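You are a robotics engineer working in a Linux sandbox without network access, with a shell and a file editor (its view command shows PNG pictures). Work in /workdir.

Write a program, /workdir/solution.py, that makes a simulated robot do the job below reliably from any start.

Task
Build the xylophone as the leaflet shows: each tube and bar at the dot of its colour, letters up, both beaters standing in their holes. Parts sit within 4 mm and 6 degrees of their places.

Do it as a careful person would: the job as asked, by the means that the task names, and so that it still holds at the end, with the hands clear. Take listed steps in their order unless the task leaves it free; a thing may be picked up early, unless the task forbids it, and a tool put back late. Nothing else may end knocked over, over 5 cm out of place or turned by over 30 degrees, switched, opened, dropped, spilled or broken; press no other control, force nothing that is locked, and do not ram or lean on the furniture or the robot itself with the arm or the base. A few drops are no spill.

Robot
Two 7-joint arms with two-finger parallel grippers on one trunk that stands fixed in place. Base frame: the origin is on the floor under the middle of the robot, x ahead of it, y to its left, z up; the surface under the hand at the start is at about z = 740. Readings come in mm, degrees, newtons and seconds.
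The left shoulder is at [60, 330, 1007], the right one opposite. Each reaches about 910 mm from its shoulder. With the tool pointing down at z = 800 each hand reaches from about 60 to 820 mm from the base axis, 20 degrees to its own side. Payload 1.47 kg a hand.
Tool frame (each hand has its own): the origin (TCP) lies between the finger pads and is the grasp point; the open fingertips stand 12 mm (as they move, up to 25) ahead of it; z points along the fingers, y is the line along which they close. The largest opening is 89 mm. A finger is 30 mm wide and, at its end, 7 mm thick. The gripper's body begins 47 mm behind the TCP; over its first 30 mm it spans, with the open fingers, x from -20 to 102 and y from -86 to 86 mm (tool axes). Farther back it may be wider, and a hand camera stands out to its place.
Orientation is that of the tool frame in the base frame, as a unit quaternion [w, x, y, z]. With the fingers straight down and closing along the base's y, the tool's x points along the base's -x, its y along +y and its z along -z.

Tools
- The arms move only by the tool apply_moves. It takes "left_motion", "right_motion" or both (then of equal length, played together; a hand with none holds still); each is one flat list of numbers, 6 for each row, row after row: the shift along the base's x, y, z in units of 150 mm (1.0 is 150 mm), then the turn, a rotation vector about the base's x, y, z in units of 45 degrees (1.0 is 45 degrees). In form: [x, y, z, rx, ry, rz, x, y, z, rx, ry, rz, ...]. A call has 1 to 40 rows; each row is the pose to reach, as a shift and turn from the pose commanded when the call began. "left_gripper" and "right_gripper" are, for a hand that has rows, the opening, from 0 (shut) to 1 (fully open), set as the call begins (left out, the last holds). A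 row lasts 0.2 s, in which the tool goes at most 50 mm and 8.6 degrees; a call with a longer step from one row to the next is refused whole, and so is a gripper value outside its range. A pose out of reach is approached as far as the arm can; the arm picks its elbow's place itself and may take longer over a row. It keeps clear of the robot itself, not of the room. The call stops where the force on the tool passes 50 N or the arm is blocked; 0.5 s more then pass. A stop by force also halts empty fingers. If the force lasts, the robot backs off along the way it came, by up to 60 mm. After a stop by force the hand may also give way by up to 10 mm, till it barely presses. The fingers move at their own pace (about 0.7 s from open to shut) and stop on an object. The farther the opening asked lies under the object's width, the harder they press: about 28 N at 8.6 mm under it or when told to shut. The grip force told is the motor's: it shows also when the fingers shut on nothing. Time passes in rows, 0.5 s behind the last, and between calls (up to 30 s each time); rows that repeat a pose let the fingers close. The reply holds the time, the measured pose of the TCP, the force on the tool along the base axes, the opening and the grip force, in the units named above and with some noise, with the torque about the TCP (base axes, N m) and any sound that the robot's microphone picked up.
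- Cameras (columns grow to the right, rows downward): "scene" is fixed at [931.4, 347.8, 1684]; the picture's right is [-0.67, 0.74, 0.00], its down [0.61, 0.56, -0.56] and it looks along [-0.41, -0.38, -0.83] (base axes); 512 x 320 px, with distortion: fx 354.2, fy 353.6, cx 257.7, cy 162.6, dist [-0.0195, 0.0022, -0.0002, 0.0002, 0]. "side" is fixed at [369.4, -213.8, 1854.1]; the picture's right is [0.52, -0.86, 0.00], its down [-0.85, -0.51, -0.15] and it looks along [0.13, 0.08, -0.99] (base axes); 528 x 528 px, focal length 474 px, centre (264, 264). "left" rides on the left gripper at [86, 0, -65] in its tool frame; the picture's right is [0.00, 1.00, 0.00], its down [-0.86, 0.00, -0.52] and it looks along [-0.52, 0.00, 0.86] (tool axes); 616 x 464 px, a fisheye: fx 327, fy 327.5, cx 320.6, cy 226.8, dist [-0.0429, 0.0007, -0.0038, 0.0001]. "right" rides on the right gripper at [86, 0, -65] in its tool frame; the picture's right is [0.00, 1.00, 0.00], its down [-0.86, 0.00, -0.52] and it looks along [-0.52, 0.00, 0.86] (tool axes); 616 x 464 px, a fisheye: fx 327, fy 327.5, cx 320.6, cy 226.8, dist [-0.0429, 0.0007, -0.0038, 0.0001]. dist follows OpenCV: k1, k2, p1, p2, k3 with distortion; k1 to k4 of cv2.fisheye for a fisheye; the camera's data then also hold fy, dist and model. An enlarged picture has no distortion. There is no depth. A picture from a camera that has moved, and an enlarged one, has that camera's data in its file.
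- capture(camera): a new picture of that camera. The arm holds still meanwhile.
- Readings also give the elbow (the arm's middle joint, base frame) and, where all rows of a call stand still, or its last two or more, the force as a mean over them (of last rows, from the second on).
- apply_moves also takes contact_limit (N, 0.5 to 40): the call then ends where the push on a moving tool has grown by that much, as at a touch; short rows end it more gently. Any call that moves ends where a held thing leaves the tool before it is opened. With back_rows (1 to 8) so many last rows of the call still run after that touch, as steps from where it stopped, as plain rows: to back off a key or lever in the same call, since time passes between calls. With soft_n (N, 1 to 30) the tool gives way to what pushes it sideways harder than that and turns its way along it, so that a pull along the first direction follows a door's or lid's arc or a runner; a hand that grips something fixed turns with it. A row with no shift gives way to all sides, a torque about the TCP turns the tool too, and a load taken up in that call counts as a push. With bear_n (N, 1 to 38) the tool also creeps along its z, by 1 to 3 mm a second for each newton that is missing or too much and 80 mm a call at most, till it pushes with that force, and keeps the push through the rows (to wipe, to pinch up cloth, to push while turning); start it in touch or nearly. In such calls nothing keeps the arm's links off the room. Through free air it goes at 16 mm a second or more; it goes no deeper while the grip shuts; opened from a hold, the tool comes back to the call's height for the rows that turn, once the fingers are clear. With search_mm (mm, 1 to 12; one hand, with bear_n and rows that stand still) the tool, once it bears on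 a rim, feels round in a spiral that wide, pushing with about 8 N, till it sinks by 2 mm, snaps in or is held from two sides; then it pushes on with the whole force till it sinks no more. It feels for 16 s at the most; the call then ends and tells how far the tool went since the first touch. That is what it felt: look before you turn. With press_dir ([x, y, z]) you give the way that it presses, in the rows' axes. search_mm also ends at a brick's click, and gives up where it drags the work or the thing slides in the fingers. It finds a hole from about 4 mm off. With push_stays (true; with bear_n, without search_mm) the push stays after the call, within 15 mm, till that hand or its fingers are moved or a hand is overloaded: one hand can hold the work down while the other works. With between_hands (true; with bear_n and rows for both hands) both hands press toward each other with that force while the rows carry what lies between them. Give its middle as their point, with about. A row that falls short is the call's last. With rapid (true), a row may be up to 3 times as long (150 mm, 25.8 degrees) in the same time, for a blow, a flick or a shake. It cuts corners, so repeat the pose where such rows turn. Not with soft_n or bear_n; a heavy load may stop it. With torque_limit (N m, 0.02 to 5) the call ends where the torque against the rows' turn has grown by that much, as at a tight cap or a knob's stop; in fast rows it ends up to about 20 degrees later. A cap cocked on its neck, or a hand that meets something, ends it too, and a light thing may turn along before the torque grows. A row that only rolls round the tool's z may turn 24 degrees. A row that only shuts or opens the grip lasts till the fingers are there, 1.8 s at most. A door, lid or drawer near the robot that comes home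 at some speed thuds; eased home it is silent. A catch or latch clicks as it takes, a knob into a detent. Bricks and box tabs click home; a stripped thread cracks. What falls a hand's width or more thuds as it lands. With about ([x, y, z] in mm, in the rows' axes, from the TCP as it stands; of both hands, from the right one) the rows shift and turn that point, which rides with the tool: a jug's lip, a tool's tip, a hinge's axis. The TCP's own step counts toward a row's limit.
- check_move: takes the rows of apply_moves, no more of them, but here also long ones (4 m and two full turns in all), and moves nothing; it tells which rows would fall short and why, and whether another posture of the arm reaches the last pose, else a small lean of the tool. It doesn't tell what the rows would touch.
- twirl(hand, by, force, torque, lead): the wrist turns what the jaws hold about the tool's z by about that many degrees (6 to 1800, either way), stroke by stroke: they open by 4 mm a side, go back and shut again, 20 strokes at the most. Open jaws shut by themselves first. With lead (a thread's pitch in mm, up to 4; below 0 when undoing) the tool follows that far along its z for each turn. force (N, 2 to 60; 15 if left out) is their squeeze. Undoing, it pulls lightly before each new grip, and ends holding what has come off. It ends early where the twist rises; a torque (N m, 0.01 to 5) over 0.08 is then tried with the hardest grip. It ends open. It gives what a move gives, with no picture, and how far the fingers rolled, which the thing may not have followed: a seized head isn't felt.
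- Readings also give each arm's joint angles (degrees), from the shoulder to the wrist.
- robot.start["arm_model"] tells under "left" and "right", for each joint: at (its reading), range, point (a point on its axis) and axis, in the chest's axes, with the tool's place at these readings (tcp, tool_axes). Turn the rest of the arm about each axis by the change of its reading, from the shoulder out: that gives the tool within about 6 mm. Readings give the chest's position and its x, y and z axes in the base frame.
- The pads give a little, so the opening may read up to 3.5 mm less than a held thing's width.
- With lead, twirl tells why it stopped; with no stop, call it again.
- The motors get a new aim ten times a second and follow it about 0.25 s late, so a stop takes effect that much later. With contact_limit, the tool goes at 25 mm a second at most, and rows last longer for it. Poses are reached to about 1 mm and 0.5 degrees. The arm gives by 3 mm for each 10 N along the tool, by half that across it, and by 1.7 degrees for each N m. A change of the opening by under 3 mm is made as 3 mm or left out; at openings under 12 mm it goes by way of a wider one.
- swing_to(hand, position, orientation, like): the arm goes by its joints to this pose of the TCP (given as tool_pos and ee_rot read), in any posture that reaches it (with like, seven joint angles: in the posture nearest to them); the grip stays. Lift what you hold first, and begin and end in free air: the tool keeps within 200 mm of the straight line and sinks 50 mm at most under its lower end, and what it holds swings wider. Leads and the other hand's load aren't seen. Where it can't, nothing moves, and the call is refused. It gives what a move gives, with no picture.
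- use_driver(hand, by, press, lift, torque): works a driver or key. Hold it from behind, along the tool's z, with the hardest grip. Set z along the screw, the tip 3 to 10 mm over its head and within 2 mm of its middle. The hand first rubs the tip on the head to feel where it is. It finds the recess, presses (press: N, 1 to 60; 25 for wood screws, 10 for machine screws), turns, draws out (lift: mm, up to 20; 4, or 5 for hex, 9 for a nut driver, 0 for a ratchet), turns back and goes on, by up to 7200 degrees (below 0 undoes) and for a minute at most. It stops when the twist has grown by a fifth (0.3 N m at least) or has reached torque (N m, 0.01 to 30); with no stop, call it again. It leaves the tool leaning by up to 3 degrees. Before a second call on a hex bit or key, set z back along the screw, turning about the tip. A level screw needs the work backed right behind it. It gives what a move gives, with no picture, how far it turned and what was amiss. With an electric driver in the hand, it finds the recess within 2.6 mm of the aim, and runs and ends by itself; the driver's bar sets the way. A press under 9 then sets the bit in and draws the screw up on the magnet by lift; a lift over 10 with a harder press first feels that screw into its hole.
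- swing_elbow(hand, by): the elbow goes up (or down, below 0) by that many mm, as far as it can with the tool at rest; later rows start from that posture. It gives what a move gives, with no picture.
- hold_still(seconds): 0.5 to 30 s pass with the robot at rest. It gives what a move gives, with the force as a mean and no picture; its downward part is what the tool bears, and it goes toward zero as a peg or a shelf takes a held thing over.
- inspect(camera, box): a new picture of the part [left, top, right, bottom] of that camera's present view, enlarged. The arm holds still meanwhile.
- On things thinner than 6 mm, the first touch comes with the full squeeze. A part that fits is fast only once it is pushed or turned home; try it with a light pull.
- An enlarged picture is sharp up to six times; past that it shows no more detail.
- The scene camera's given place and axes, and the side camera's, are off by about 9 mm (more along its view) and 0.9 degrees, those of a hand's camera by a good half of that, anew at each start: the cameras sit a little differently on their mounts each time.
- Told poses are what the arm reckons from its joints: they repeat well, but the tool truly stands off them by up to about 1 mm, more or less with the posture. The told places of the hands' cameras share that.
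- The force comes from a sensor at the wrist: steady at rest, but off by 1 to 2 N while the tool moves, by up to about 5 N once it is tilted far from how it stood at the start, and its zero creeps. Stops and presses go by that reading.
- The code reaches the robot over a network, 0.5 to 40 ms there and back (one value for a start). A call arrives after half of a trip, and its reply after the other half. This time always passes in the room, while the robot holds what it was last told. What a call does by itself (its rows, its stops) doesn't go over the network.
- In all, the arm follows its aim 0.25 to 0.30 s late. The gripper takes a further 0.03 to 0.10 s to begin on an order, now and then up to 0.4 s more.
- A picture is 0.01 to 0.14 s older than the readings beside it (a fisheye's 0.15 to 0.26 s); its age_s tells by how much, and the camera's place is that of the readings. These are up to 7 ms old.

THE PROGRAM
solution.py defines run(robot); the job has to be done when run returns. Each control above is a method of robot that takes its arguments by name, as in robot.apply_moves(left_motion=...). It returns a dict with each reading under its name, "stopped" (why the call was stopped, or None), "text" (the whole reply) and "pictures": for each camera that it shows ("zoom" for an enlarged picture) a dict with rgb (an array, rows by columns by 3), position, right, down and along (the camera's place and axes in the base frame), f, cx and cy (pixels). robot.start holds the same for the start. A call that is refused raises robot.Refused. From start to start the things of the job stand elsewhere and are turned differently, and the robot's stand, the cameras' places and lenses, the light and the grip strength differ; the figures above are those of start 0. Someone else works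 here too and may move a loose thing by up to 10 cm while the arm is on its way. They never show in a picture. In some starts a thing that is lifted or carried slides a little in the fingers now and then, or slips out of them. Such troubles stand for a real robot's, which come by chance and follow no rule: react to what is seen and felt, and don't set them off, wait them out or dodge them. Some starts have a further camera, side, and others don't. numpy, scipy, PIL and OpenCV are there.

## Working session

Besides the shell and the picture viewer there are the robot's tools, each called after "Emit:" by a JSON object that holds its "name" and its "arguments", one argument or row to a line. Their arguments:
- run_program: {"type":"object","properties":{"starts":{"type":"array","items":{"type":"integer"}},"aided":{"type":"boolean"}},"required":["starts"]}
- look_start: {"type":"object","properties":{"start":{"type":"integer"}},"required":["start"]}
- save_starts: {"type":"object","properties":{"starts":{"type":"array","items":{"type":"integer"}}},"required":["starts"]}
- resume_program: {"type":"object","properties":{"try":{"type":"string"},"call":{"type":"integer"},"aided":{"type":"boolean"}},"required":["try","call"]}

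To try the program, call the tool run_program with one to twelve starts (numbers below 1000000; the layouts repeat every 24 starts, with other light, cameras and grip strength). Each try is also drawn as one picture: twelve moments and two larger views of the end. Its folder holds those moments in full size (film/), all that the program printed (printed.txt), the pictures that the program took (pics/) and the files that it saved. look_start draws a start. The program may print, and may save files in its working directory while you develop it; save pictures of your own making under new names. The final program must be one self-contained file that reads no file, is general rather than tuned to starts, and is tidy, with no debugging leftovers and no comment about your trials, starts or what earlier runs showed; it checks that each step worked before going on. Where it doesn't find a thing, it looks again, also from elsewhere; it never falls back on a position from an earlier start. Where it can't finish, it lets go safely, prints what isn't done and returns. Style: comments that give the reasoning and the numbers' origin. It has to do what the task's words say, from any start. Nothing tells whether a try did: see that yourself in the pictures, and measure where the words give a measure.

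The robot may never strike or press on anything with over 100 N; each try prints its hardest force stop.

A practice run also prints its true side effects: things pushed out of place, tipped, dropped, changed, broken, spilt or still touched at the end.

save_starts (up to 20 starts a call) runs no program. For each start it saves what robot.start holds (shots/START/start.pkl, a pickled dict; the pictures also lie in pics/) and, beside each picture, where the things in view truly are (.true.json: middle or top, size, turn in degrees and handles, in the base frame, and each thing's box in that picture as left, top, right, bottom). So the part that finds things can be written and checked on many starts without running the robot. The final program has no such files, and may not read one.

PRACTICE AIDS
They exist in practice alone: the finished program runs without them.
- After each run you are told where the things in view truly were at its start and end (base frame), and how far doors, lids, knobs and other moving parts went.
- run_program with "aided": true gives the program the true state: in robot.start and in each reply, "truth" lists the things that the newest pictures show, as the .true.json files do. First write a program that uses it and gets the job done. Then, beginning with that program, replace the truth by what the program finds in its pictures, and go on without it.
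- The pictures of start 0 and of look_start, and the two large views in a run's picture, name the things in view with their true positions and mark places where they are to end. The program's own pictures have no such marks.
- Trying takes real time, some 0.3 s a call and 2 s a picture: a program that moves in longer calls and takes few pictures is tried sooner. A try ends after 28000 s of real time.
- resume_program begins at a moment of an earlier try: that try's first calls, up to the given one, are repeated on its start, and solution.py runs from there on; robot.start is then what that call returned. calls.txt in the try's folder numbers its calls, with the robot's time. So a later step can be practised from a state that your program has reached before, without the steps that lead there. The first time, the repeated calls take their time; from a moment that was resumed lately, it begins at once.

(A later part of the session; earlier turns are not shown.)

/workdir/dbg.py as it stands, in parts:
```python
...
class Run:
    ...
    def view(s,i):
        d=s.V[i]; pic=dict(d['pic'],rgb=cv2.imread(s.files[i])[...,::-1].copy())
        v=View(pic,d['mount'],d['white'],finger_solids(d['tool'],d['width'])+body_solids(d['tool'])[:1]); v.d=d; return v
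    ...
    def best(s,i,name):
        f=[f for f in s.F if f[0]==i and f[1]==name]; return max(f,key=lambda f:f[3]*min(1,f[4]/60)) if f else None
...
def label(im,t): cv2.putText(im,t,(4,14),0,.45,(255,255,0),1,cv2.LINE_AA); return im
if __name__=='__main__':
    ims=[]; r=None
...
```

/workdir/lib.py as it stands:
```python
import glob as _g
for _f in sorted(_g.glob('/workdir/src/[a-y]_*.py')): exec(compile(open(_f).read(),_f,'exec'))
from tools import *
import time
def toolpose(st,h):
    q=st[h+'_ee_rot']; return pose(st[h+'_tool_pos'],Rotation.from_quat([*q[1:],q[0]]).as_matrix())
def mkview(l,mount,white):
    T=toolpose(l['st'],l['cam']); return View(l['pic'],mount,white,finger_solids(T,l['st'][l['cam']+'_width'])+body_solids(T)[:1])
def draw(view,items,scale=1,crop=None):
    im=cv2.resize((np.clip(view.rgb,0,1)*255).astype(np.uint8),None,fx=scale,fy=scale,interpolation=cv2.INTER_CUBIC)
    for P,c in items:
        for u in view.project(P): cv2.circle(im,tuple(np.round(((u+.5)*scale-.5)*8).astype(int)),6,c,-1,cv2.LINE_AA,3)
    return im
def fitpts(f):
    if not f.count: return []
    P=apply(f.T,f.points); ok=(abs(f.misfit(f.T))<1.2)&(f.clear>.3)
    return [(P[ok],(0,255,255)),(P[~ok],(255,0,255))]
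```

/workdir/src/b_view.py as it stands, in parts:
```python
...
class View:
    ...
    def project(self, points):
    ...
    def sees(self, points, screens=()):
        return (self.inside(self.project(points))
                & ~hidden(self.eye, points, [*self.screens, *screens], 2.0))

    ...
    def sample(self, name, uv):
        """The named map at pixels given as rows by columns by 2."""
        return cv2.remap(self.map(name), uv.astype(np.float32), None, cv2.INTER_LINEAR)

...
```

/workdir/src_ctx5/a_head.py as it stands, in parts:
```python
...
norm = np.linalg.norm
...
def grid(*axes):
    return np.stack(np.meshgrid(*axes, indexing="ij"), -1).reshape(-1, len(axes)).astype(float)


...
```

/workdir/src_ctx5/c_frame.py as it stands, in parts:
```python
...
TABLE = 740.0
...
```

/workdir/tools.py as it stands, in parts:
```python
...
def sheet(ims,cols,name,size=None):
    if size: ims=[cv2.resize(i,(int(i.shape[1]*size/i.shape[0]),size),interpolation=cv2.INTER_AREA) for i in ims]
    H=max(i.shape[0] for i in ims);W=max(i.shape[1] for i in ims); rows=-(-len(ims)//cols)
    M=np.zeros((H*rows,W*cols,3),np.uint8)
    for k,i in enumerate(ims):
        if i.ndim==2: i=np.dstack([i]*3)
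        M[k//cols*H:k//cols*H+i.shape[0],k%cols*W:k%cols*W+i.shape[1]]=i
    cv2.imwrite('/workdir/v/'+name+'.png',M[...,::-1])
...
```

Emit:
{"name": "run_program", "arguments": {
  "starts": [62,58,42,71,61,44]
}}

```text
start 62: the program ran to its end; ended at 3941 s after 1061 calls; force stops 0; side effects: tube blue on the floor; picture: runs/018_start62/film.png
truly, at the start (base frame, mm): xylophone frame middle [660.0, 38.0, 810.0], turned -7.0 degrees; red resonator middle [734.0, 480.0, 783.0], turned 96.0 degrees; red bar middle [631.0, -230.0, 760.0], turned 180.0 degrees; orange resonator middle [684.0, 344.0, 783.0], turned -165.0 degrees; orange bar middle [814.0, -158.0, 756.0], turned -174.0 degrees; yellow resonator middle [691.0, 222.0, 774.0], turned -75.0 degrees; yellow bar middle [515.0, -230.0, 760.0], turned 180.0 degrees; green resonator middle [615.0, 425.0, 774.0], turned -90.0 degrees; green bar middle [689.0, -230.0, 760.0], turned 180.0 degrees; blue resonator middle [495.0, 453.0, 766.0], turned 130.0 degrees; blue bar middle [573.0, -230.0, 760.0], turned 180.0 degrees; purple resonator middle [564.0, 230.0, 761.0], turned -21.0 degrees; purple bar middle [747.0, -230.0, 760.0], turned 180.0 degrees; xylophone beater middle [757.0, 427.0, 838.0], turned -90.0 degrees; xylophone beater middle [755.0, 345.0, 837.0], turned -90.0 degrees; bar board middle [660.0, -230.0, 746.0], turned -90.0 degrees
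truly, at the end (base frame, mm): xylophone frame middle [660.0, 38.0, 810.0], turned -7.0 degrees; red resonator middle [523.0, 55.0, 809.0], turned 58.0 degrees; red bar middle [522.0, 54.0, 865.0], turned 173.0 degrees; orange resonator middle [569.0, 49.0, 814.0], turned 172.0 degrees; orange bar middle [567.0, 49.0, 865.0], turned 173.0 degrees; yellow resonator middle [614.0, 44.0, 818.0], turned 24.0 degrees; yellow bar middle [614.0, 43.0, 865.0], turned 173.0 degrees; green resonator middle [660.0, 38.0, 823.0], turned -85.0 degrees; green bar middle [660.0, 38.0, 865.0], turned 173.0 degrees; blue resonator middle [-7.0, 506.0, 15.0], turned -95.0 degrees; blue bar middle [573.0, -230.0, 760.0], turned 180.0 degrees; purple resonator middle [751.0, 27.0, 830.0], turned -38.0 degrees; purple bar middle [750.0, 27.0, 865.0], turned 174.0 degrees; xylophone beater middle [799.0, -14.0, 883.0], turned -52.0 degrees; xylophone beater middle [810.0, 55.0, 882.0], turned 92.0 degrees; recorder foot joint middle [580.0, 580.0, 762.0], turned -90.0 degrees
yellow tube: the left arm was stopped: stopped in row 10 (left hand): the held thing left the tool
blue tube: the left arm was stopped: stopped in row 4 (left hand): the held thing left the tool
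blue tube: it wasn't found
blue tube: it wasn't found
blue tube: it wasn't found
purple bar: the right arm was stopped: stopped in row 4 (right hand): the held thing left the tool
beater 1: it isn't seen in its place
beater 1: the fingers shut to 0 mm, not 7
beater 1: the fingers shut to 0 mm, not 7
beater 1: the fingers shut to 0 mm, not 7
solution.py:845: RuntimeWarning: invalid value encountered in sqrt
  circle = arc(Z * self.BALL * seen, self.BALL * np.sqrt(1 - seen ** 2), BRIGHTER, 40)
blue tube: it wasn't found
blue tube: it wasn't found
blue tube: it wasn't found
Not in place: blue tube, blue bar

start 58: the program ran to its end; ended at 987 s after 534 calls; force stops 0; side effects: none; picture: runs/018_start58/film.png
truly, at the start (base frame, mm): xylophone frame middle [653.0, -35.0, 810.0], turned -92.0 degrees; red resonator middle [639.0, 320.0, 788.0], turned -88.0 degrees; red bar middle [581.0, -330.0, 760.0], turned 180.0 degrees; orange resonator middle [486.0, 146.0, 778.0], turned -64.0 degrees; orange bar middle [790.0, -363.0, 753.0], turned -5.0 degrees; yellow resonator middle [641.0, 240.0, 779.0], turned -88.0 degrees; yellow bar middle [465.0, -330.0, 760.0], turned 180.0 degrees; green resonator middle [569.0, 318.0, 774.0], turned -88.0 degrees; green bar middle [639.0, -330.0, 760.0], turned 180.0 degrees; blue resonator middle [587.0, 376.0, 766.0], turned -8.0 degrees; blue bar middle [523.0, -330.0, 760.0], turned 180.0 degrees; purple resonator middle [571.0, 238.0, 766.0], turned -88.0 degrees; purple bar middle [697.0, -330.0, 760.0], turned 180.0 degrees; xylophone beater middle [711.0, 324.0, 838.0], turned -88.0 degrees; xylophone beater middle [711.0, 242.0, 838.0], turned -88.0 degrees
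truly, at the end (base frame, mm): xylophone frame middle [653.0, -35.0, 810.0], turned -92.0 degrees; red resonator middle [657.0, 103.0, 809.0], turned -105.0 degrees; red bar middle [658.0, 103.0, 865.0], turned -92.0 degrees; orange resonator middle [656.0, 57.0, 814.0], turned -52.0 degrees; orange bar middle [657.0, 58.0, 865.0], turned 88.0 degrees; yellow resonator middle [655.0, 12.0, 818.0], turned -92.0 degrees; yellow bar middle [655.0, 12.0, 865.0], turned -93.0 degrees; green resonator middle [653.0, -34.0, 823.0], turned -91.0 degrees; green bar middle [653.0, -35.0, 865.0], turned -92.0 degrees; blue resonator middle [651.0, -81.0, 826.0], turned -28.0 degrees; blue bar middle [651.0, -81.0, 865.0], turned -92.0 degrees; purple resonator middle [649.0, -126.0, 830.0], turned -3.0 degrees; purple bar middle [650.0, -127.0, 865.0], turned -92.0 degrees; xylophone beater middle [683.0, -181.0, 883.0], turned 73.0 degrees; xylophone beater middle [611.0, -181.0, 883.0], turned -177.0 degrees; recorder foot joint middle [529.0, 480.0, 762.0], turned -90.0 degrees
orange bar: the fingers shut to 0 mm, not 34
orange bar: the fingers met something on the way down
orange bar: the right arm was stopped: stopped in row 3 (right hand): the held thing left the tool
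orange bar: the fingers met something on the way down
beater 1: it isn't seen in its place
beater 1: the fingers met something on the way down
beater 1: it isn't seen in its place
beater 2: it isn't seen in its place
The xylophone is built.

start 42: the program ran to its end; ended at 620 s after 361 calls; force stops 0; side effects: none; picture: runs/018_start42/film.png
truly, at the start (base frame, mm): xylophone frame middle [614.0, 30.0, 810.0], turned -86.0 degrees; red resonator middle [566.0, 430.0, 783.0], turned -29.0 degrees; red bar middle [599.0, -279.0, 760.0], turned 180.0 degrees; orange resonator middle [488.0, 184.0, 778.0], turned 64.0 degrees; orange bar middle [773.0, -177.0, 754.0], turned -175.0 degrees; yellow resonator middle [635.0, 295.0, 779.0], turned -90.0 degrees; yellow bar middle [483.0, -279.0, 760.0], turned 180.0 degrees; green resonator middle [565.0, 375.0, 774.0], turned -90.0 degrees; green bar middle [657.0, -279.0, 760.0], turned 180.0 degrees; blue resonator middle [495.0, 375.0, 771.0], turned -90.0 degrees; blue bar middle [541.0, -279.0, 760.0], turned 180.0 degrees; purple resonator middle [565.0, 295.0, 766.0], turned -90.0 degrees; purple bar middle [715.0, -279.0, 760.0], turned 180.0 degrees; xylophone beater middle [705.0, 374.0, 838.0], turned -90.0 degrees; xylophone beater middle [705.0, 295.0, 837.0], turned -90.0 degrees; bar board middle [628.0, -279.0, 746.0], turned -90.0 degrees
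truly, at the end (base frame, mm): xylophone frame middle [614.0, 30.0, 810.0], turned -86.0 degrees; red resonator middle [604.0, 167.0, 809.0], turned -56.0 degrees; red bar middle [604.0, 169.0, 865.0], turned 94.0 degrees; orange resonator middle [607.0, 122.0, 814.0], turned 70.0 degrees; orange bar middle [606.0, 122.0, 865.0], turned 94.0 degrees; yellow resonator middle [611.0, 76.0, 818.0], turned -100.0 degrees; yellow bar middle [610.0, 76.0, 865.0], turned 94.0 degrees; green resonator middle [614.0, 30.0, 823.0], turned -116.0 degrees; green bar middle [614.0, 29.0, 865.0], turned 94.0 degrees; blue resonator middle [617.0, -15.0, 826.0], turned -116.0 degrees; blue bar middle [617.0, -16.0, 865.0], turned 94.0 degrees; purple resonator middle [620.0, -61.0, 830.0], turned 19.0 degrees; purple bar middle [621.0, -61.0, 865.0], turned 94.0 degrees; xylophone beater middle [590.0, -121.0, 883.0], turned -101.0 degrees; xylophone beater middle [659.0, -116.0, 883.0], turned -101.0 degrees; recorder foot joint middle [530.0, 530.0, 762.0], turned -90.0 degrees
The xylophone is built.

start 71: the program ran to its end; ended at 1201 s after 536 calls; force stops 0; side effects: none; picture: runs/018_start71/film.png
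truly, at the start (base frame, mm): xylophone frame middle [670.0, -29.0, 810.0], turned -180.0 degrees; red resonator middle [685.0, 275.0, 788.0], turned -90.0 degrees; red bar middle [638.0, -357.0, 760.0], turned 176.0 degrees; orange resonator middle [599.0, 117.0, 778.0], turned -122.0 degrees; orange bar middle [829.0, -303.0, 757.0], turned 5.0 degrees; yellow resonator middle [535.0, 91.0, 774.0], turned -158.0 degrees; yellow bar middle [523.0, -350.0, 760.0], turned 176.0 degrees; green resonator middle [515.0, 329.0, 769.0], turned -49.0 degrees; green bar middle [696.0, -361.0, 760.0], turned 176.0 degrees; blue resonator middle [639.0, 331.0, 766.0], turned -79.0 degrees; blue bar middle [581.0, -354.0, 760.0], turned 176.0 degrees; purple resonator middle [732.0, 98.0, 761.0], turned -30.0 degrees; purple bar middle [754.0, -364.0, 760.0], turned 176.0 degrees; xylophone beater middle [755.0, 275.0, 838.0], turned -90.0 degrees; xylophone beater middle [755.0, 195.0, 837.0], turned -90.0 degrees; recorder middle joint middle [517.0, 505.0, 760.0], turned -90.0 degrees
truly, at the end (base frame, mm): xylophone frame middle [671.0, 17.0, 810.0], turned -163.0 degrees; red resonator middle [803.0, 58.0, 809.0], turned -118.0 degrees; red bar middle [803.0, 60.0, 865.0], turned -164.0 degrees; orange resonator middle [758.0, 45.0, 814.0], turned -136.0 degrees; orange bar middle [724.0, -25.0, 760.0], turned -114.0 degrees; yellow resonator middle [715.0, 32.0, 818.0], turned -40.0 degrees; yellow bar middle [715.0, 31.0, 865.0], turned -162.0 degrees; green resonator middle [671.0, 17.0, 823.0], turned -74.0 degrees; green bar middle [672.0, 18.0, 865.0], turned -164.0 degrees; blue resonator middle [628.0, 4.0, 826.0], turned -104.0 degrees; blue bar middle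 [626.0, 4.0, 865.0], turned -163.0 degrees; purple resonator middle [584.0, -10.0, 830.0], turned -44.0 degrees; purple bar middle [584.0, -10.0, 865.0], turned -163.0 degrees; xylophone beater middle [541.0, -60.0, 882.0], turned -102.0 degrees; xylophone beater middle [521.0, 6.0, 883.0], turned -88.0 degrees; recorder middle joint middle [517.0, 505.0, 760.0], turned -90.0 degrees
red bar: the right arm was stopped: stopped in row 4 (right hand): the held thing left the tool
orange bar: the arm doesn't reach there
orange bar: no hand has room and reach to take it
orange bar: no hand has room and reach to take it
orange bar: no hand has room and reach to take it
yellow bar: the right arm was stopped: stopped in row 4 (right hand): the held thing left the tool
green bar: the right arm was stopped: stopped in row 8 (right hand): the held thing left the tool
blue bar: the right arm was stopped: stopped in row 6 (right hand): the held thing left the tool
orange bar: no hand has room and reach to take it
orange bar: no hand has room and reach to take it
orange bar: no hand has room and reach to take it
Not in place: orange bar

start 61: the program ran to its end; ended at 629 s after 391 calls; force stops 0; side effects: none; picture: runs/018_start61/film.png
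truly, at the start (base frame, mm): xylophone frame middle [679.0, 25.0, 810.0], turned -180.0 degrees; red resonator middle [696.0, 326.0, 788.0], turned -87.0 degrees; red bar middle [646.0, -289.0, 760.0], turned -177.0 degrees; orange resonator middle [559.0, 240.0, 783.0], turned -87.0 degrees; orange bar middle [820.0, -281.0, 760.0], turned -177.0 degrees; yellow resonator middle [734.0, 194.0, 774.0], turned 83.0 degrees; yellow bar middle [530.0, -295.0, 760.0], turned -177.0 degrees; green resonator middle [626.0, 323.0, 774.0], turned -87.0 degrees; green bar middle [708.0, -257.0, 760.0], turned 9.0 degrees; blue resonator middle [609.0, 376.0, 766.0], turned 103.0 degrees; blue bar middle [588.0, -292.0, 760.0], turned -177.0 degrees; purple resonator middle [551.0, 154.0, 761.0], turned 6.0 degrees; purple bar middle [762.0, -284.0, 760.0], turned -177.0 degrees; xylophone beater middle [767.0, 331.0, 838.0], turned -87.0 degrees; xylophone beater middle [769.0, 250.0, 838.0], turned -87.0 degrees; recorder middle joint middle [517.0, 555.0, 760.0], turned -90.0 degrees
truly, at the end (base frame, mm): xylophone frame middle [679.0, 25.0, 810.0], turned -180.0 degrees; red resonator middle [816.0, 25.0, 809.0], turned -56.0 degrees; red bar middle [817.0, 27.0, 865.0], turned 1.0 degrees; orange resonator middle [771.0, 25.0, 814.0], turned -75.0 degrees; orange bar middle [770.0, 25.0, 865.0], turned 180.0 degrees; yellow resonator middle [725.0, 25.0, 818.0], turned 65.0 degrees; yellow bar middle [724.0, 25.0, 865.0], turned -180.0 degrees; green resonator middle [679.0, 25.0, 823.0], turned -131.0 degrees; green bar middle [678.0, 24.0, 865.0], turned 1.0 degrees; blue resonator middle [632.0, 24.0, 826.0], turned -29.0 degrees; blue bar middle [632.0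, 24.0, 865.0], turned -179.0 degrees; purple resonator middle [586.0, 24.0, 830.0], turned 3.0 degrees; purple bar middle [587.0, 25.0, 865.0], turned -180.0 degrees; xylophone beater middle [530.0, -13.0, 883.0], turned -99.0 degrees; xylophone beater middle [530.0, 60.0, 883.0], turned -87.0 degrees; recorder middle joint middle [517.0, 555.0, 760.0], turned -90.0 degrees
The xylophone is built.

start 44: the program ran to its end; ended at 2824 s after 1103 calls; force stops 0; side effects: none; picture: runs/018_start44/film.png
truly, at the start (base frame, mm): xylophone frame middle [580.0, -123.0, 810.0], turned 81.0 degrees; red resonator middle [605.0, 279.0, 783.0], turned -24.0 degrees; red bar middle [631.0, -430.0, 760.0], turned 180.0 degrees; orange resonator middle [544.0, 146.0, 783.0], turned -91.0 degrees; orange bar middle [805.0, -430.0, 760.0], turned 180.0 degrees; yellow resonator middle [684.0, 143.0, 779.0], turned -91.0 degrees; yellow bar middle [515.0, -430.0, 760.0], turned 180.0 degrees; green resonator middle [616.0, 224.0, 774.0], turned -91.0 degrees; green bar middle [689.0, -430.0, 760.0], turned 180.0 degrees; blue resonator middle [546.0, 226.0, 771.0], turned -91.0 degrees; blue bar middle [573.0, -430.0, 760.0], turned 180.0 degrees; purple resonator middle [749.0, 46.0, 761.0], turned -44.0 degrees; purple bar middle [747.0, -430.0, 760.0], turned 180.0 degrees; xylophone beater middle [757.0, 223.0, 838.0], turned -91.0 degrees; xylophone beater middle [754.0, 142.0, 838.0], turned -91.0 degrees; recorder middle joint middle [517.0, 455.0, 760.0], turned -90.0 degrees
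truly, at the end (base frame, mm): xylophone frame middle [580.0, -123.0, 810.0], turned 81.0 degrees; red resonator middle [560.0, -260.0, 809.0], turned -45.0 degrees; red bar middle [560.0, -259.0, 865.0], turned -99.0 degrees; orange resonator middle [566.0, -214.0, 814.0], turned -85.0 degrees; orange bar middle [566.0, -215.0, 865.0], turned 82.0 degrees; yellow resonator middle [573.0, -168.0, 818.0], turned -92.0 degrees; yellow bar middle [574.0, -169.0, 865.0], turned -99.0 degrees; green resonator middle [580.0, -124.0, 823.0], turned -99.0 degrees; green bar middle [580.0, -124.0, 865.0], turned -99.0 degrees; blue resonator middle [586.0, -78.0, 826.0], turned -113.0 degrees; blue bar middle [587.0, -77.0, 865.0], turned -99.0 degrees; purple resonator middle [594.0, -32.0, 830.0], turned -51.0 degrees; purple bar middle [593.0, -32.0, 865.0], turned -98.0 degrees; xylophone beater middle [513.0, 242.0, 748.0], turned 1.0 degrees; xylophone beater middle [567.0, 27.0, 882.0], turned -100.0 degrees; recorder middle joint middle [517.0, 455.0, 760.0], turned -90.0 degrees
beater 2: it doesn't go in
beater 2: the fingers shut to 0 mm, not 24
solution.py:845: RuntimeWarning: invalid value encountered in sqrt
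  circle = arc(Z * self.BALL * seen, self.BALL * np.sqrt(1 - seen ** 2), BRIGHTER, 40)
beater 2: the fingers met something on the way down
beater 2: the fingers met something on the way down
beater 2: the fingers met something on the way down
beater 2: the fingers met something on the way down
beater 2: the fingers met something on the way down
beater 2: the fingers met something on the way down
beater 2: the fingers shut to 0 mm, not 7
beater 2: the fingers met something on the way down
beater 2: the fingers met something on the way down
beater 2: the fingers shut to 0 mm, not 24
beater 2: the fingers shut to 0 mm, not 7
beater 2: the fingers met something on the way down
beater 2: the fingers shut to 0 mm, not 7
beater 2: the fingers shut to 0 mm, not 7
beater 2: no hand has room and reach to take it
beater 2: no hand has room and reach to take it
beater 2: no hand has room and reach to take it
beater 2: no hand has room and reach to take it
beater 2: no hand has room and reach to take it
beater 2: no hand has room and reach to take it
Not in place: beater 2
```

```bash
cd /workdir; grep -h -B3 "SETBACK.*left the tool\|SETBACK.*slipped" runs/01[678]_*/log.txt | grep "held thing left" | grep "^  #" | sed 's/stopped in //; s/(.*//; s/q \[.*\] t/t/' | cut -c1-130;  awk '/INSTALL blue tube/{f=1} f' runs/018_start62/log.txt | head -24 | cut -c1-170
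```

```text
  #80 l apply n20  [513.1, 144.9, 889.9] F [0.0, 0.0, -0.1] w 0.0 t 127.0 row 4 
  #1553 l apply n22  [651.9, 171.7, 938.4] F [-0.6, 0.1, -1.4] w 0.0 t 3524.7 row 16 
  #104 l apply n4  [630.9, 242.1, 855.4] F [0.3, -0.2, 0.1] w 0.0 t 174.8 row 4 
  #105 l apply n21  [570.8, 74.5, 928.7] F [-0.5, 0.1, -0.6] w 0.0 t 164.4 row 7 
  #266 l apply n22  [641.6, 193.8, 897.7] F [0.8, -0.8, 0.3] w 0.0 t 440.1 row 10 
  #341 l apply n4  [528.3, 219.5, 808.3] F [-0.6, 0.0, 1.0] w 0.0 t 640.2 row 4 
  #247 r apply n4  [812.5, -348.1, 802.5] F [-0.3, -1.1, 0.4] w 0.0 t 490.4 row 3 
  #128 l apply n19  [652.3, 139.9, 946.0] F [-0.7, 0.7, -0.3] w 0.0 t 433.3 row 10 
  #220 l apply n4  [487.9, 459.1, 833.8] F [-0.3, -0.5, 0.5] w 0.0 t 743.9 row 4 
  #562 r apply n22  [746.5, -206.4, 838.2] F [1.0, -0.8, 3.4] w 0.0 t 2216.1 row 4 
  #197 r apply n4  [630.8, -364.3, 814.8] F [0.6, 0.2, 0.7] w 0.0 t 352.8 row 4 
  #241 r apply n22  [727.8, 4.1, 945.1] F [0.1, 0.0, 0.1] w 0.0 t 445.4 row 5 
  #315 r apply n4  [516.2, -356.0, 814.1] F [0.5, 0.1, 0.3] w 0.0 t 807.5 row 4 
  #355 r apply n22  [688.6, -268.5, 855.5] F [0.4, 0.6, 0.7] w 0.0 t 872.9 row 8 
  #395 r apply n22  [588.5, -297.1, 844.4] F [0.3, 0.2, 0.3] w 0.0 t 932.5 row 6 
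INSTALL blue tube call 213 cpu 455
  #214 l apply n4  [656.9, 40.7, 1010.6] F [-0.6, -0.1, 0.7] w 40.0 q [30, 30, -6, 70, 3, 68, 2] t 733.1 
  #215 l swing n0  [488.8, 458.3, 1013.3] F [-0.5, -0.2, 0.4] w 40.0 q [-14, -13, -15, 129, 33, 58, -90] t 735.6 
  #216 l apply n5 {'left_gripper': 0.55} [489.5, 458.3, 865.0] F [-0.4, -0.6, 1.0] w 48.7 q [-11, 1, -16, 138, 51, 42, -112] t 737.2 
  #217 VIEW 49
 close v49 0.91 [493 453 792] 
 PICK 2.9 l az-45 tilt33 lean0 open 49 direct
  #218 l apply n14 {'contact_limit': 6, 'left_gripper': 0.55} [487.8, 458.6, 803.7] F [-0.6, -0.2, 0.6] w 48.7 q [-11, 10, -14, 138, 63, 38, -124] t 741.0 
  #219 l apply n3 {'left_gripper': 0.0} [487.7, 458.7, 803.8] F [-0.3, -0.1, 0.7] w 32.9 q [-11, 10, -14, 138, 63, 38, -124] t 742.6 
  #220 l apply n4  [487.9, 459.1, 833.8] F [-0.3, -0.5, 0.5] w 0.0 q [-11, 5, -15, 138, 57, 39, -118] t 743.9 stopped in row 4 (left hand): the held thing left the tool
SETBACK #220 the left arm was stopped: stopped in row 4 (left hand): the held thing left the tool
  #221 l apply n3 {'left_gripper': 0.4} [487.9, 459.2, 833.8] F [-0.4, -0.4, 0.4] w 36.0 q [-11, 5, -15, 138, 57, 39, -118] t 745.5 
   TEXT ['heard: thud']
  #222 l apply n3  [487.3, 459.3, 894.0] F [0.1, -0.4, 0.3] w 36.0 q [-11, -2, -16, 138, 46, 44, -107] t 746.6 
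  #223 l apply n4  [487.4, 459.6, 1013.2] F [-0.1, -0.6, 0.2] w 36.0 q [-13, -13, -15, 129, 33, 58, -90] t 748.0 
  #224 l swing n0  [624.9, 54.8, 1019.7] F [-0.2, -0.4, 0.9] w 36.0 q [-21, 14, 51, 108, -20, 32, 13] t 750.7 
  #225 l apply n2 {'left_gripper': 1.0} [623.9, 55.2, 1018.2] F [-0.3, -0.6, 0.5] w 88.7 q [-22, 14, 51, 109, -20, 31, 13] t 752.2 
  #226 VIEW 50
 frame True 0.88 500 [-0.25 1.49 -0.95 -0.01 0.06 0.18]
  #227 l swing n0  [454.9, 442.9, 1012.6] F [-0.2, -0.1, 1.3] w 88.7 q [27, -43, -39, 149, -44, 41, 32] t 754.8 
  #228 l apply n2 {'left_gripper': 1.0} [456.4, 443.0, 1010.4] F [0.2, -0.3, 1.2] w 88.7 q [26, -42, -39, 149, -45, 40, 33] t 755.8 
  #229 VIEW 51
 SPOT v51 blue tube 0.64 [615 664 872] 
  #230 l swing n0  [569.4, 619.1, 1013.6] F [-0.3, -0.8, 1.3] w 88.7 q [-24, 0, -4, 127, 0, 12, 0] t 779.5 
```

```bash
cd /workdir; cat > t25.py <<'EOF'
from dbg import *
# top-down mosaic of the table from survey views
def plan(r,ids,z=TABLE):
    xs=np.arange(1150,300,-1.25); ys=np.arange(800,-650,-1.25); P=grid(xs,ys,[z]); acc=np.zeros((len(xs),len(ys),3)); best=np.full((len(xs),len(ys)),9.)
    for i in ids:
        v=r.view(i); uv=v.project(P).reshape(len(xs),-1,2); ok=v.sees(P).reshape(len(xs),-1); d=np.where(ok,norm((P-v.eye)[:,:2],axis=1).reshape(len(xs),-1)/(v.eye[2]-z),10)
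        im=v.sample('rgb',uv); m=d<best; acc[m]=im[m]; best[m]=d[m]
    im=(np.clip(acc,0,1)**.8*255).astype(np.uint8)
    for x in range(400,1101,100): j=int((1150-x)/1.25); im[j,::6]=(255,255,0); cv2.putText(im,str(x),(2,j),0,.4,(255,255,0))
    for y in range(-600,800,200): j=int((800-y)/1.25); im[::6,j]=(255,255,0); cv2.putText(im,str(y),(j,12),0,.4,(255,255,0))
    return im
if __name__=='__main__':
    ims=[]
    for a in sys.argv[1:]:
        n,ids=a.split(':'); ims.append(plan(Run(n),[int(i) for i in ids.split(',')]))
    sheet(ims,1,'a')
EOF
grep "VIEW\|CAL" runs/018_start62/log.txt | head -20 | tr '\n' ' '; OMP_NUM_THREADS=1 python3 t25.py 018_start62:6,7,13,14,15,51 018_start44:6,7,13,14,15
```

```text
  #5 VIEW 0   #8 VIEW 1   #12 VIEW 2   #16 VIEW 3   #20 VIEW 4   #24 VIEW 5 CAL right [-5.05 4.29 3.36 -0.28 0.01 -0.36] frame [659.7 36.9 838] -7.1   #27 VIEW 6   #30 VIEW 7   #35 VIEW 8   #39 VIEW 9   #43 VIEW 10   #47 VIEW 11   #51 VIEW 12 CAL left [4.48 -1.83 -9.74 -0.1 0.06 0.29] frame [659.6 38.9 838] -6.6   #55 VIEW 13   #58 VIEW 14   #61 VIEW 15   #64 VIEW 16   #70 VIEW 17 
```

View /workdir/v/a.png

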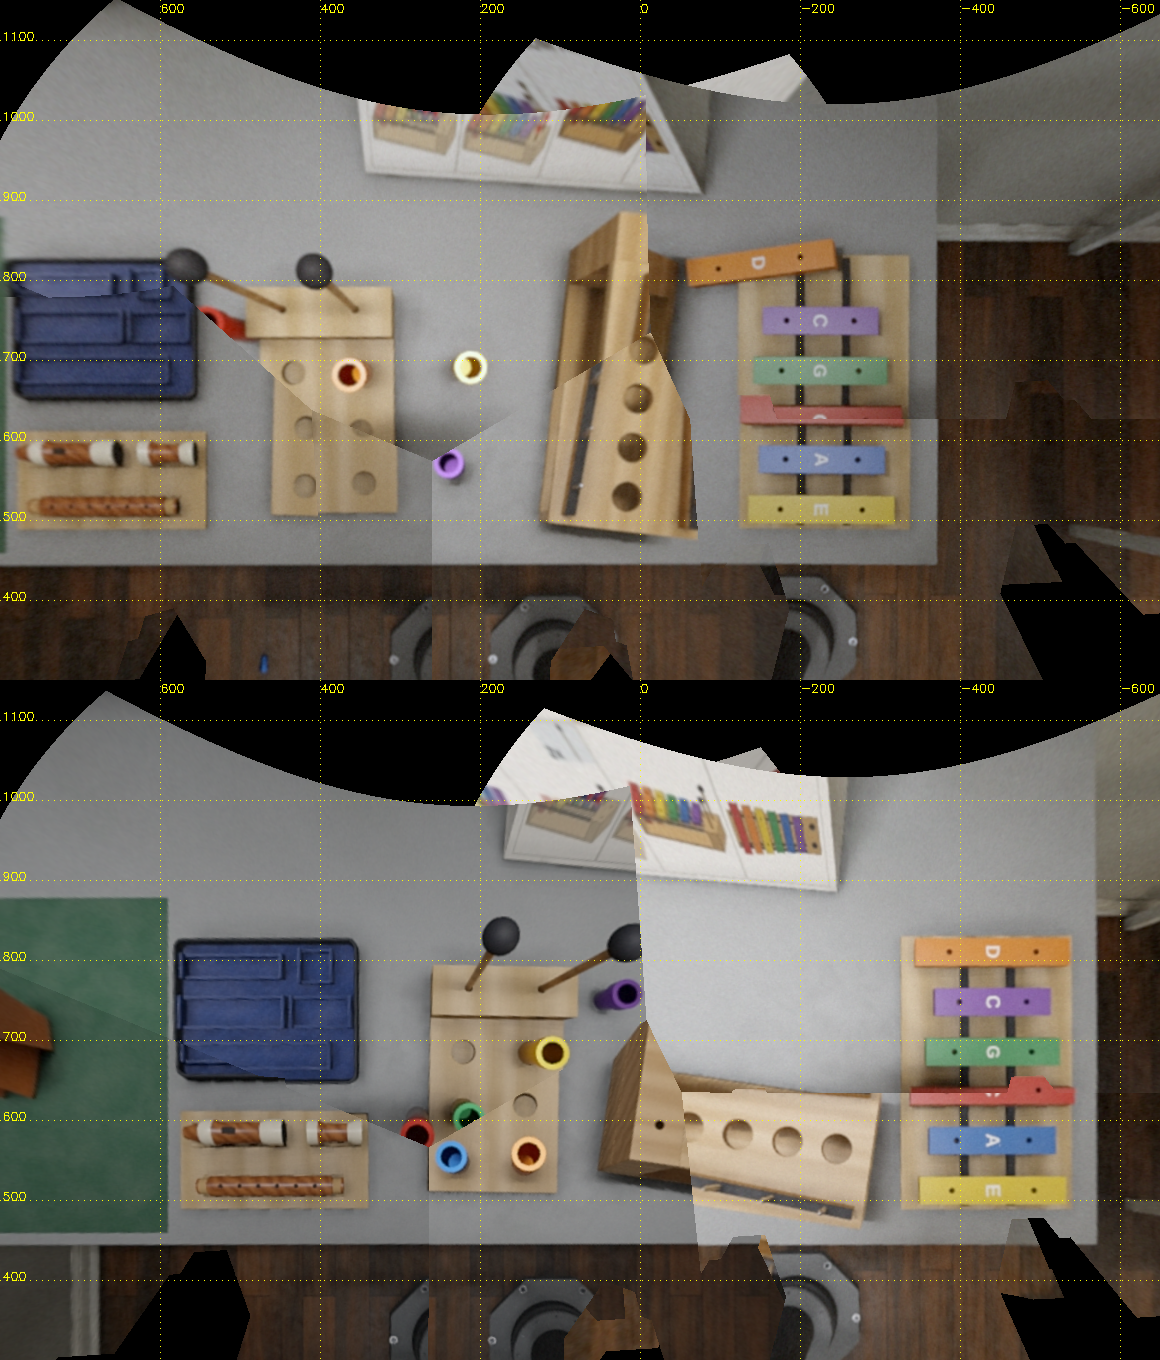

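```bash
cd /workdir; awk '/INSTALL orange bar/{f=1} /INSTALL yellow bar/{f=0} f' runs/018_start71/log.txt | head -44 | sed 's/q \[.*\] t/t/' | cut -c1-170; grep -n "frame False" runs/018_start71/log.txt | head -5
```

```text
INSTALL orange bar call 231 cpu 96
  #232 r apply n4  [778.6, -36.8, 1028.7] F [0.0, -0.1, 0.3] w 41.7 t 427.5 
  #233 r swing n0  [783.7, -310.1, 1021.6] F [0.5, -0.4, 0.1] w 41.7 t 428.7 
  #234 r apply n6 {'right_gripper': 0.57} [808.9, -304.7, 838.3] F [0.3, -0.3, 0.9] w 50.3 t 430.6 
  #235 VIEW 52
 close v52 0.99 [830 -303 765] 
 PICK 7.7 r az96 tilt10 lean15 open 51 direct
  #236 r apply n14 {'contact_limit': 6, 'right_gripper': 0.57} [823.6, -306.4, 782.2] F [0.5, -0.2, 0.6] w 50.3 t 434.8 
  #237 r apply n3 {'right_gripper': 0.0} [823.6, -306.3, 782.4] F [0.7, 0.2, 0.7] w 33.9 t 436.3 
  #238 r apply n4  [823.6, -306.1, 811.8] F [0.0, -0.1, -0.5] w 33.5 t 437.7 
  #239 r apply n22  [758.9, -49.9, 964.6] F [0.7, -2.7, 3.2] w 32.0 t 442.6 
  #240 r apply n2  [757.4, -41.4, 967.3] F [0.9, -7.7, 5.9] w 32.0 t 443.6 
SETBACK #240 the arm doesn't reach there
  #241 r apply n22  [727.8, 4.1, 945.1] F [0.1, 0.0, 0.1] w 0.0 t 445.4 stopped in row 5 (right hand): the held thing left the tool
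   TEXT ['heard: thud']
SETBACK #241 the right arm was stopped: stopped in row 5 (right hand): the held thing left the tool
  #242 r apply n3 {'right_gripper': 0.4} [727.8, 4.1, 945.1] F [0.6, 0.2, -0.1] w 35.9 t 446.9 
  #243 r apply n3  [711.9, 5.3, 1003.4] F [0.2, 0.3, -0.1] w 35.9 t 448.2 
  #244 r apply n2  [711.9, 4.8, 1023.4] F [0.4, 0.0, 0.7] w 35.9 t 449.1 
  #245 r swing n0  [633.1, -47.6, 1017.6] F [0.6, 0.2, 0.2] w 35.9 t 451.4 
  #246 r apply n2 {'right_gripper': 1.0} [634.0, -48.5, 1016.7] F [0.4, -0.1, 0.0] w 88.9 t 452.3 
  #247 VIEW 53
 frame False 0.2 382 [0 0 0 0 0 0]
  #248 r swing n0  [554.1, -134.5, 1117.8] F [0.8, 0.3, 0.1] w 88.9 t 454.8 
  #249 r apply n2 {'right_gripper': 1.0} [552.6, -134.3, 1118.0] F [0.7, 0.0, 0.1] w 88.9 t 455.7 
  #250 VIEW 54
  #251 r swing n0  [699.3, -9.6, 1013.5] F [0.3, 0.3, 0.0] w 88.9 t 459.6 
  #252 r apply n2 {'right_gripper': 1.0} [699.5, -9.6, 1010.3] F [0.7, 0.6, 0.1] w 88.9 t 460.6 
  #253 VIEW 55
 SPOT v55 orange bar 0.69 [534 220 886] 
  #254 r swing n0  [429.4, -450.2, 1100.4] F [0.2, -0.2, 0.3] w 88.9 t 492.8 
  #255 r apply n2 {'right_gripper': 1.0} [430.0, -450.2, 1100.4] F [-0.2, 0.4, -0.3] w 88.9 t 493.8 
  #256 l swing n0  [483.9, 231.6, 1013.7] F [-0.3, 0.2, -0.3] w 88.9 t 495.4 
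  #257 l apply n2 {'left_gripper': 1.0} [483.8, 232.6, 1002.1] F [-0.3, -0.3, -0.2] w 88.9 t 496.4 
  #258 VIEW 56
 spot v56 orange bar 0.75 [577 106 868] 
 close v56 0.75 [577 106 868] 
  #259 l apply n2  [483.3, 232.6, 1013.9] F [-0.1, 0.4, -0.3] w 88.9 t 508.8 
  #260 l swing n0  [494.4, 98.8, 1023.5] F [-0.2, 0.0, -0.3] w 88.9 t 513.2 
  #261 l apply n3 {'left_gripper': 0.54} [494.4, 98.0, 956.3] F [-0.1, 0.0, -0.3] w 48.0 t 514.4 
  #262 VIEW 57
 spot v57 orange bar 0.78 [591 73 876] 
 close v57 0.78 [591 73 876] 
  #263 l apply n3  [493.6, 97.6, 1023.9] F [0.0, 0.0, -0.5] w 48.0 t 526.3 
371: frame False 0.2 382 [0 0 0 0 0 0]
```

```bash
cd /workdir && wc -l src/*.py && ls runs | tail -20
```

```text
  147 src/a_head.py
  241 src/b_view.py
   94 src/c_frame.py
  423 src/d_parts.py
  217 src/e_arm.py
  120 src/f_plan.py
  270 src/g_scene.py
  360 src/h_job.py
 1872 total
016_start24
016_start25
016_start30
016_start34
016_start35
016_start39
016_start45
016_start47
017_start26
017_start36
017_start37
017_start38
017_start43
017_start59
018_start42
018_start44
018_start58
018_start61
018_start62
018_start71
```

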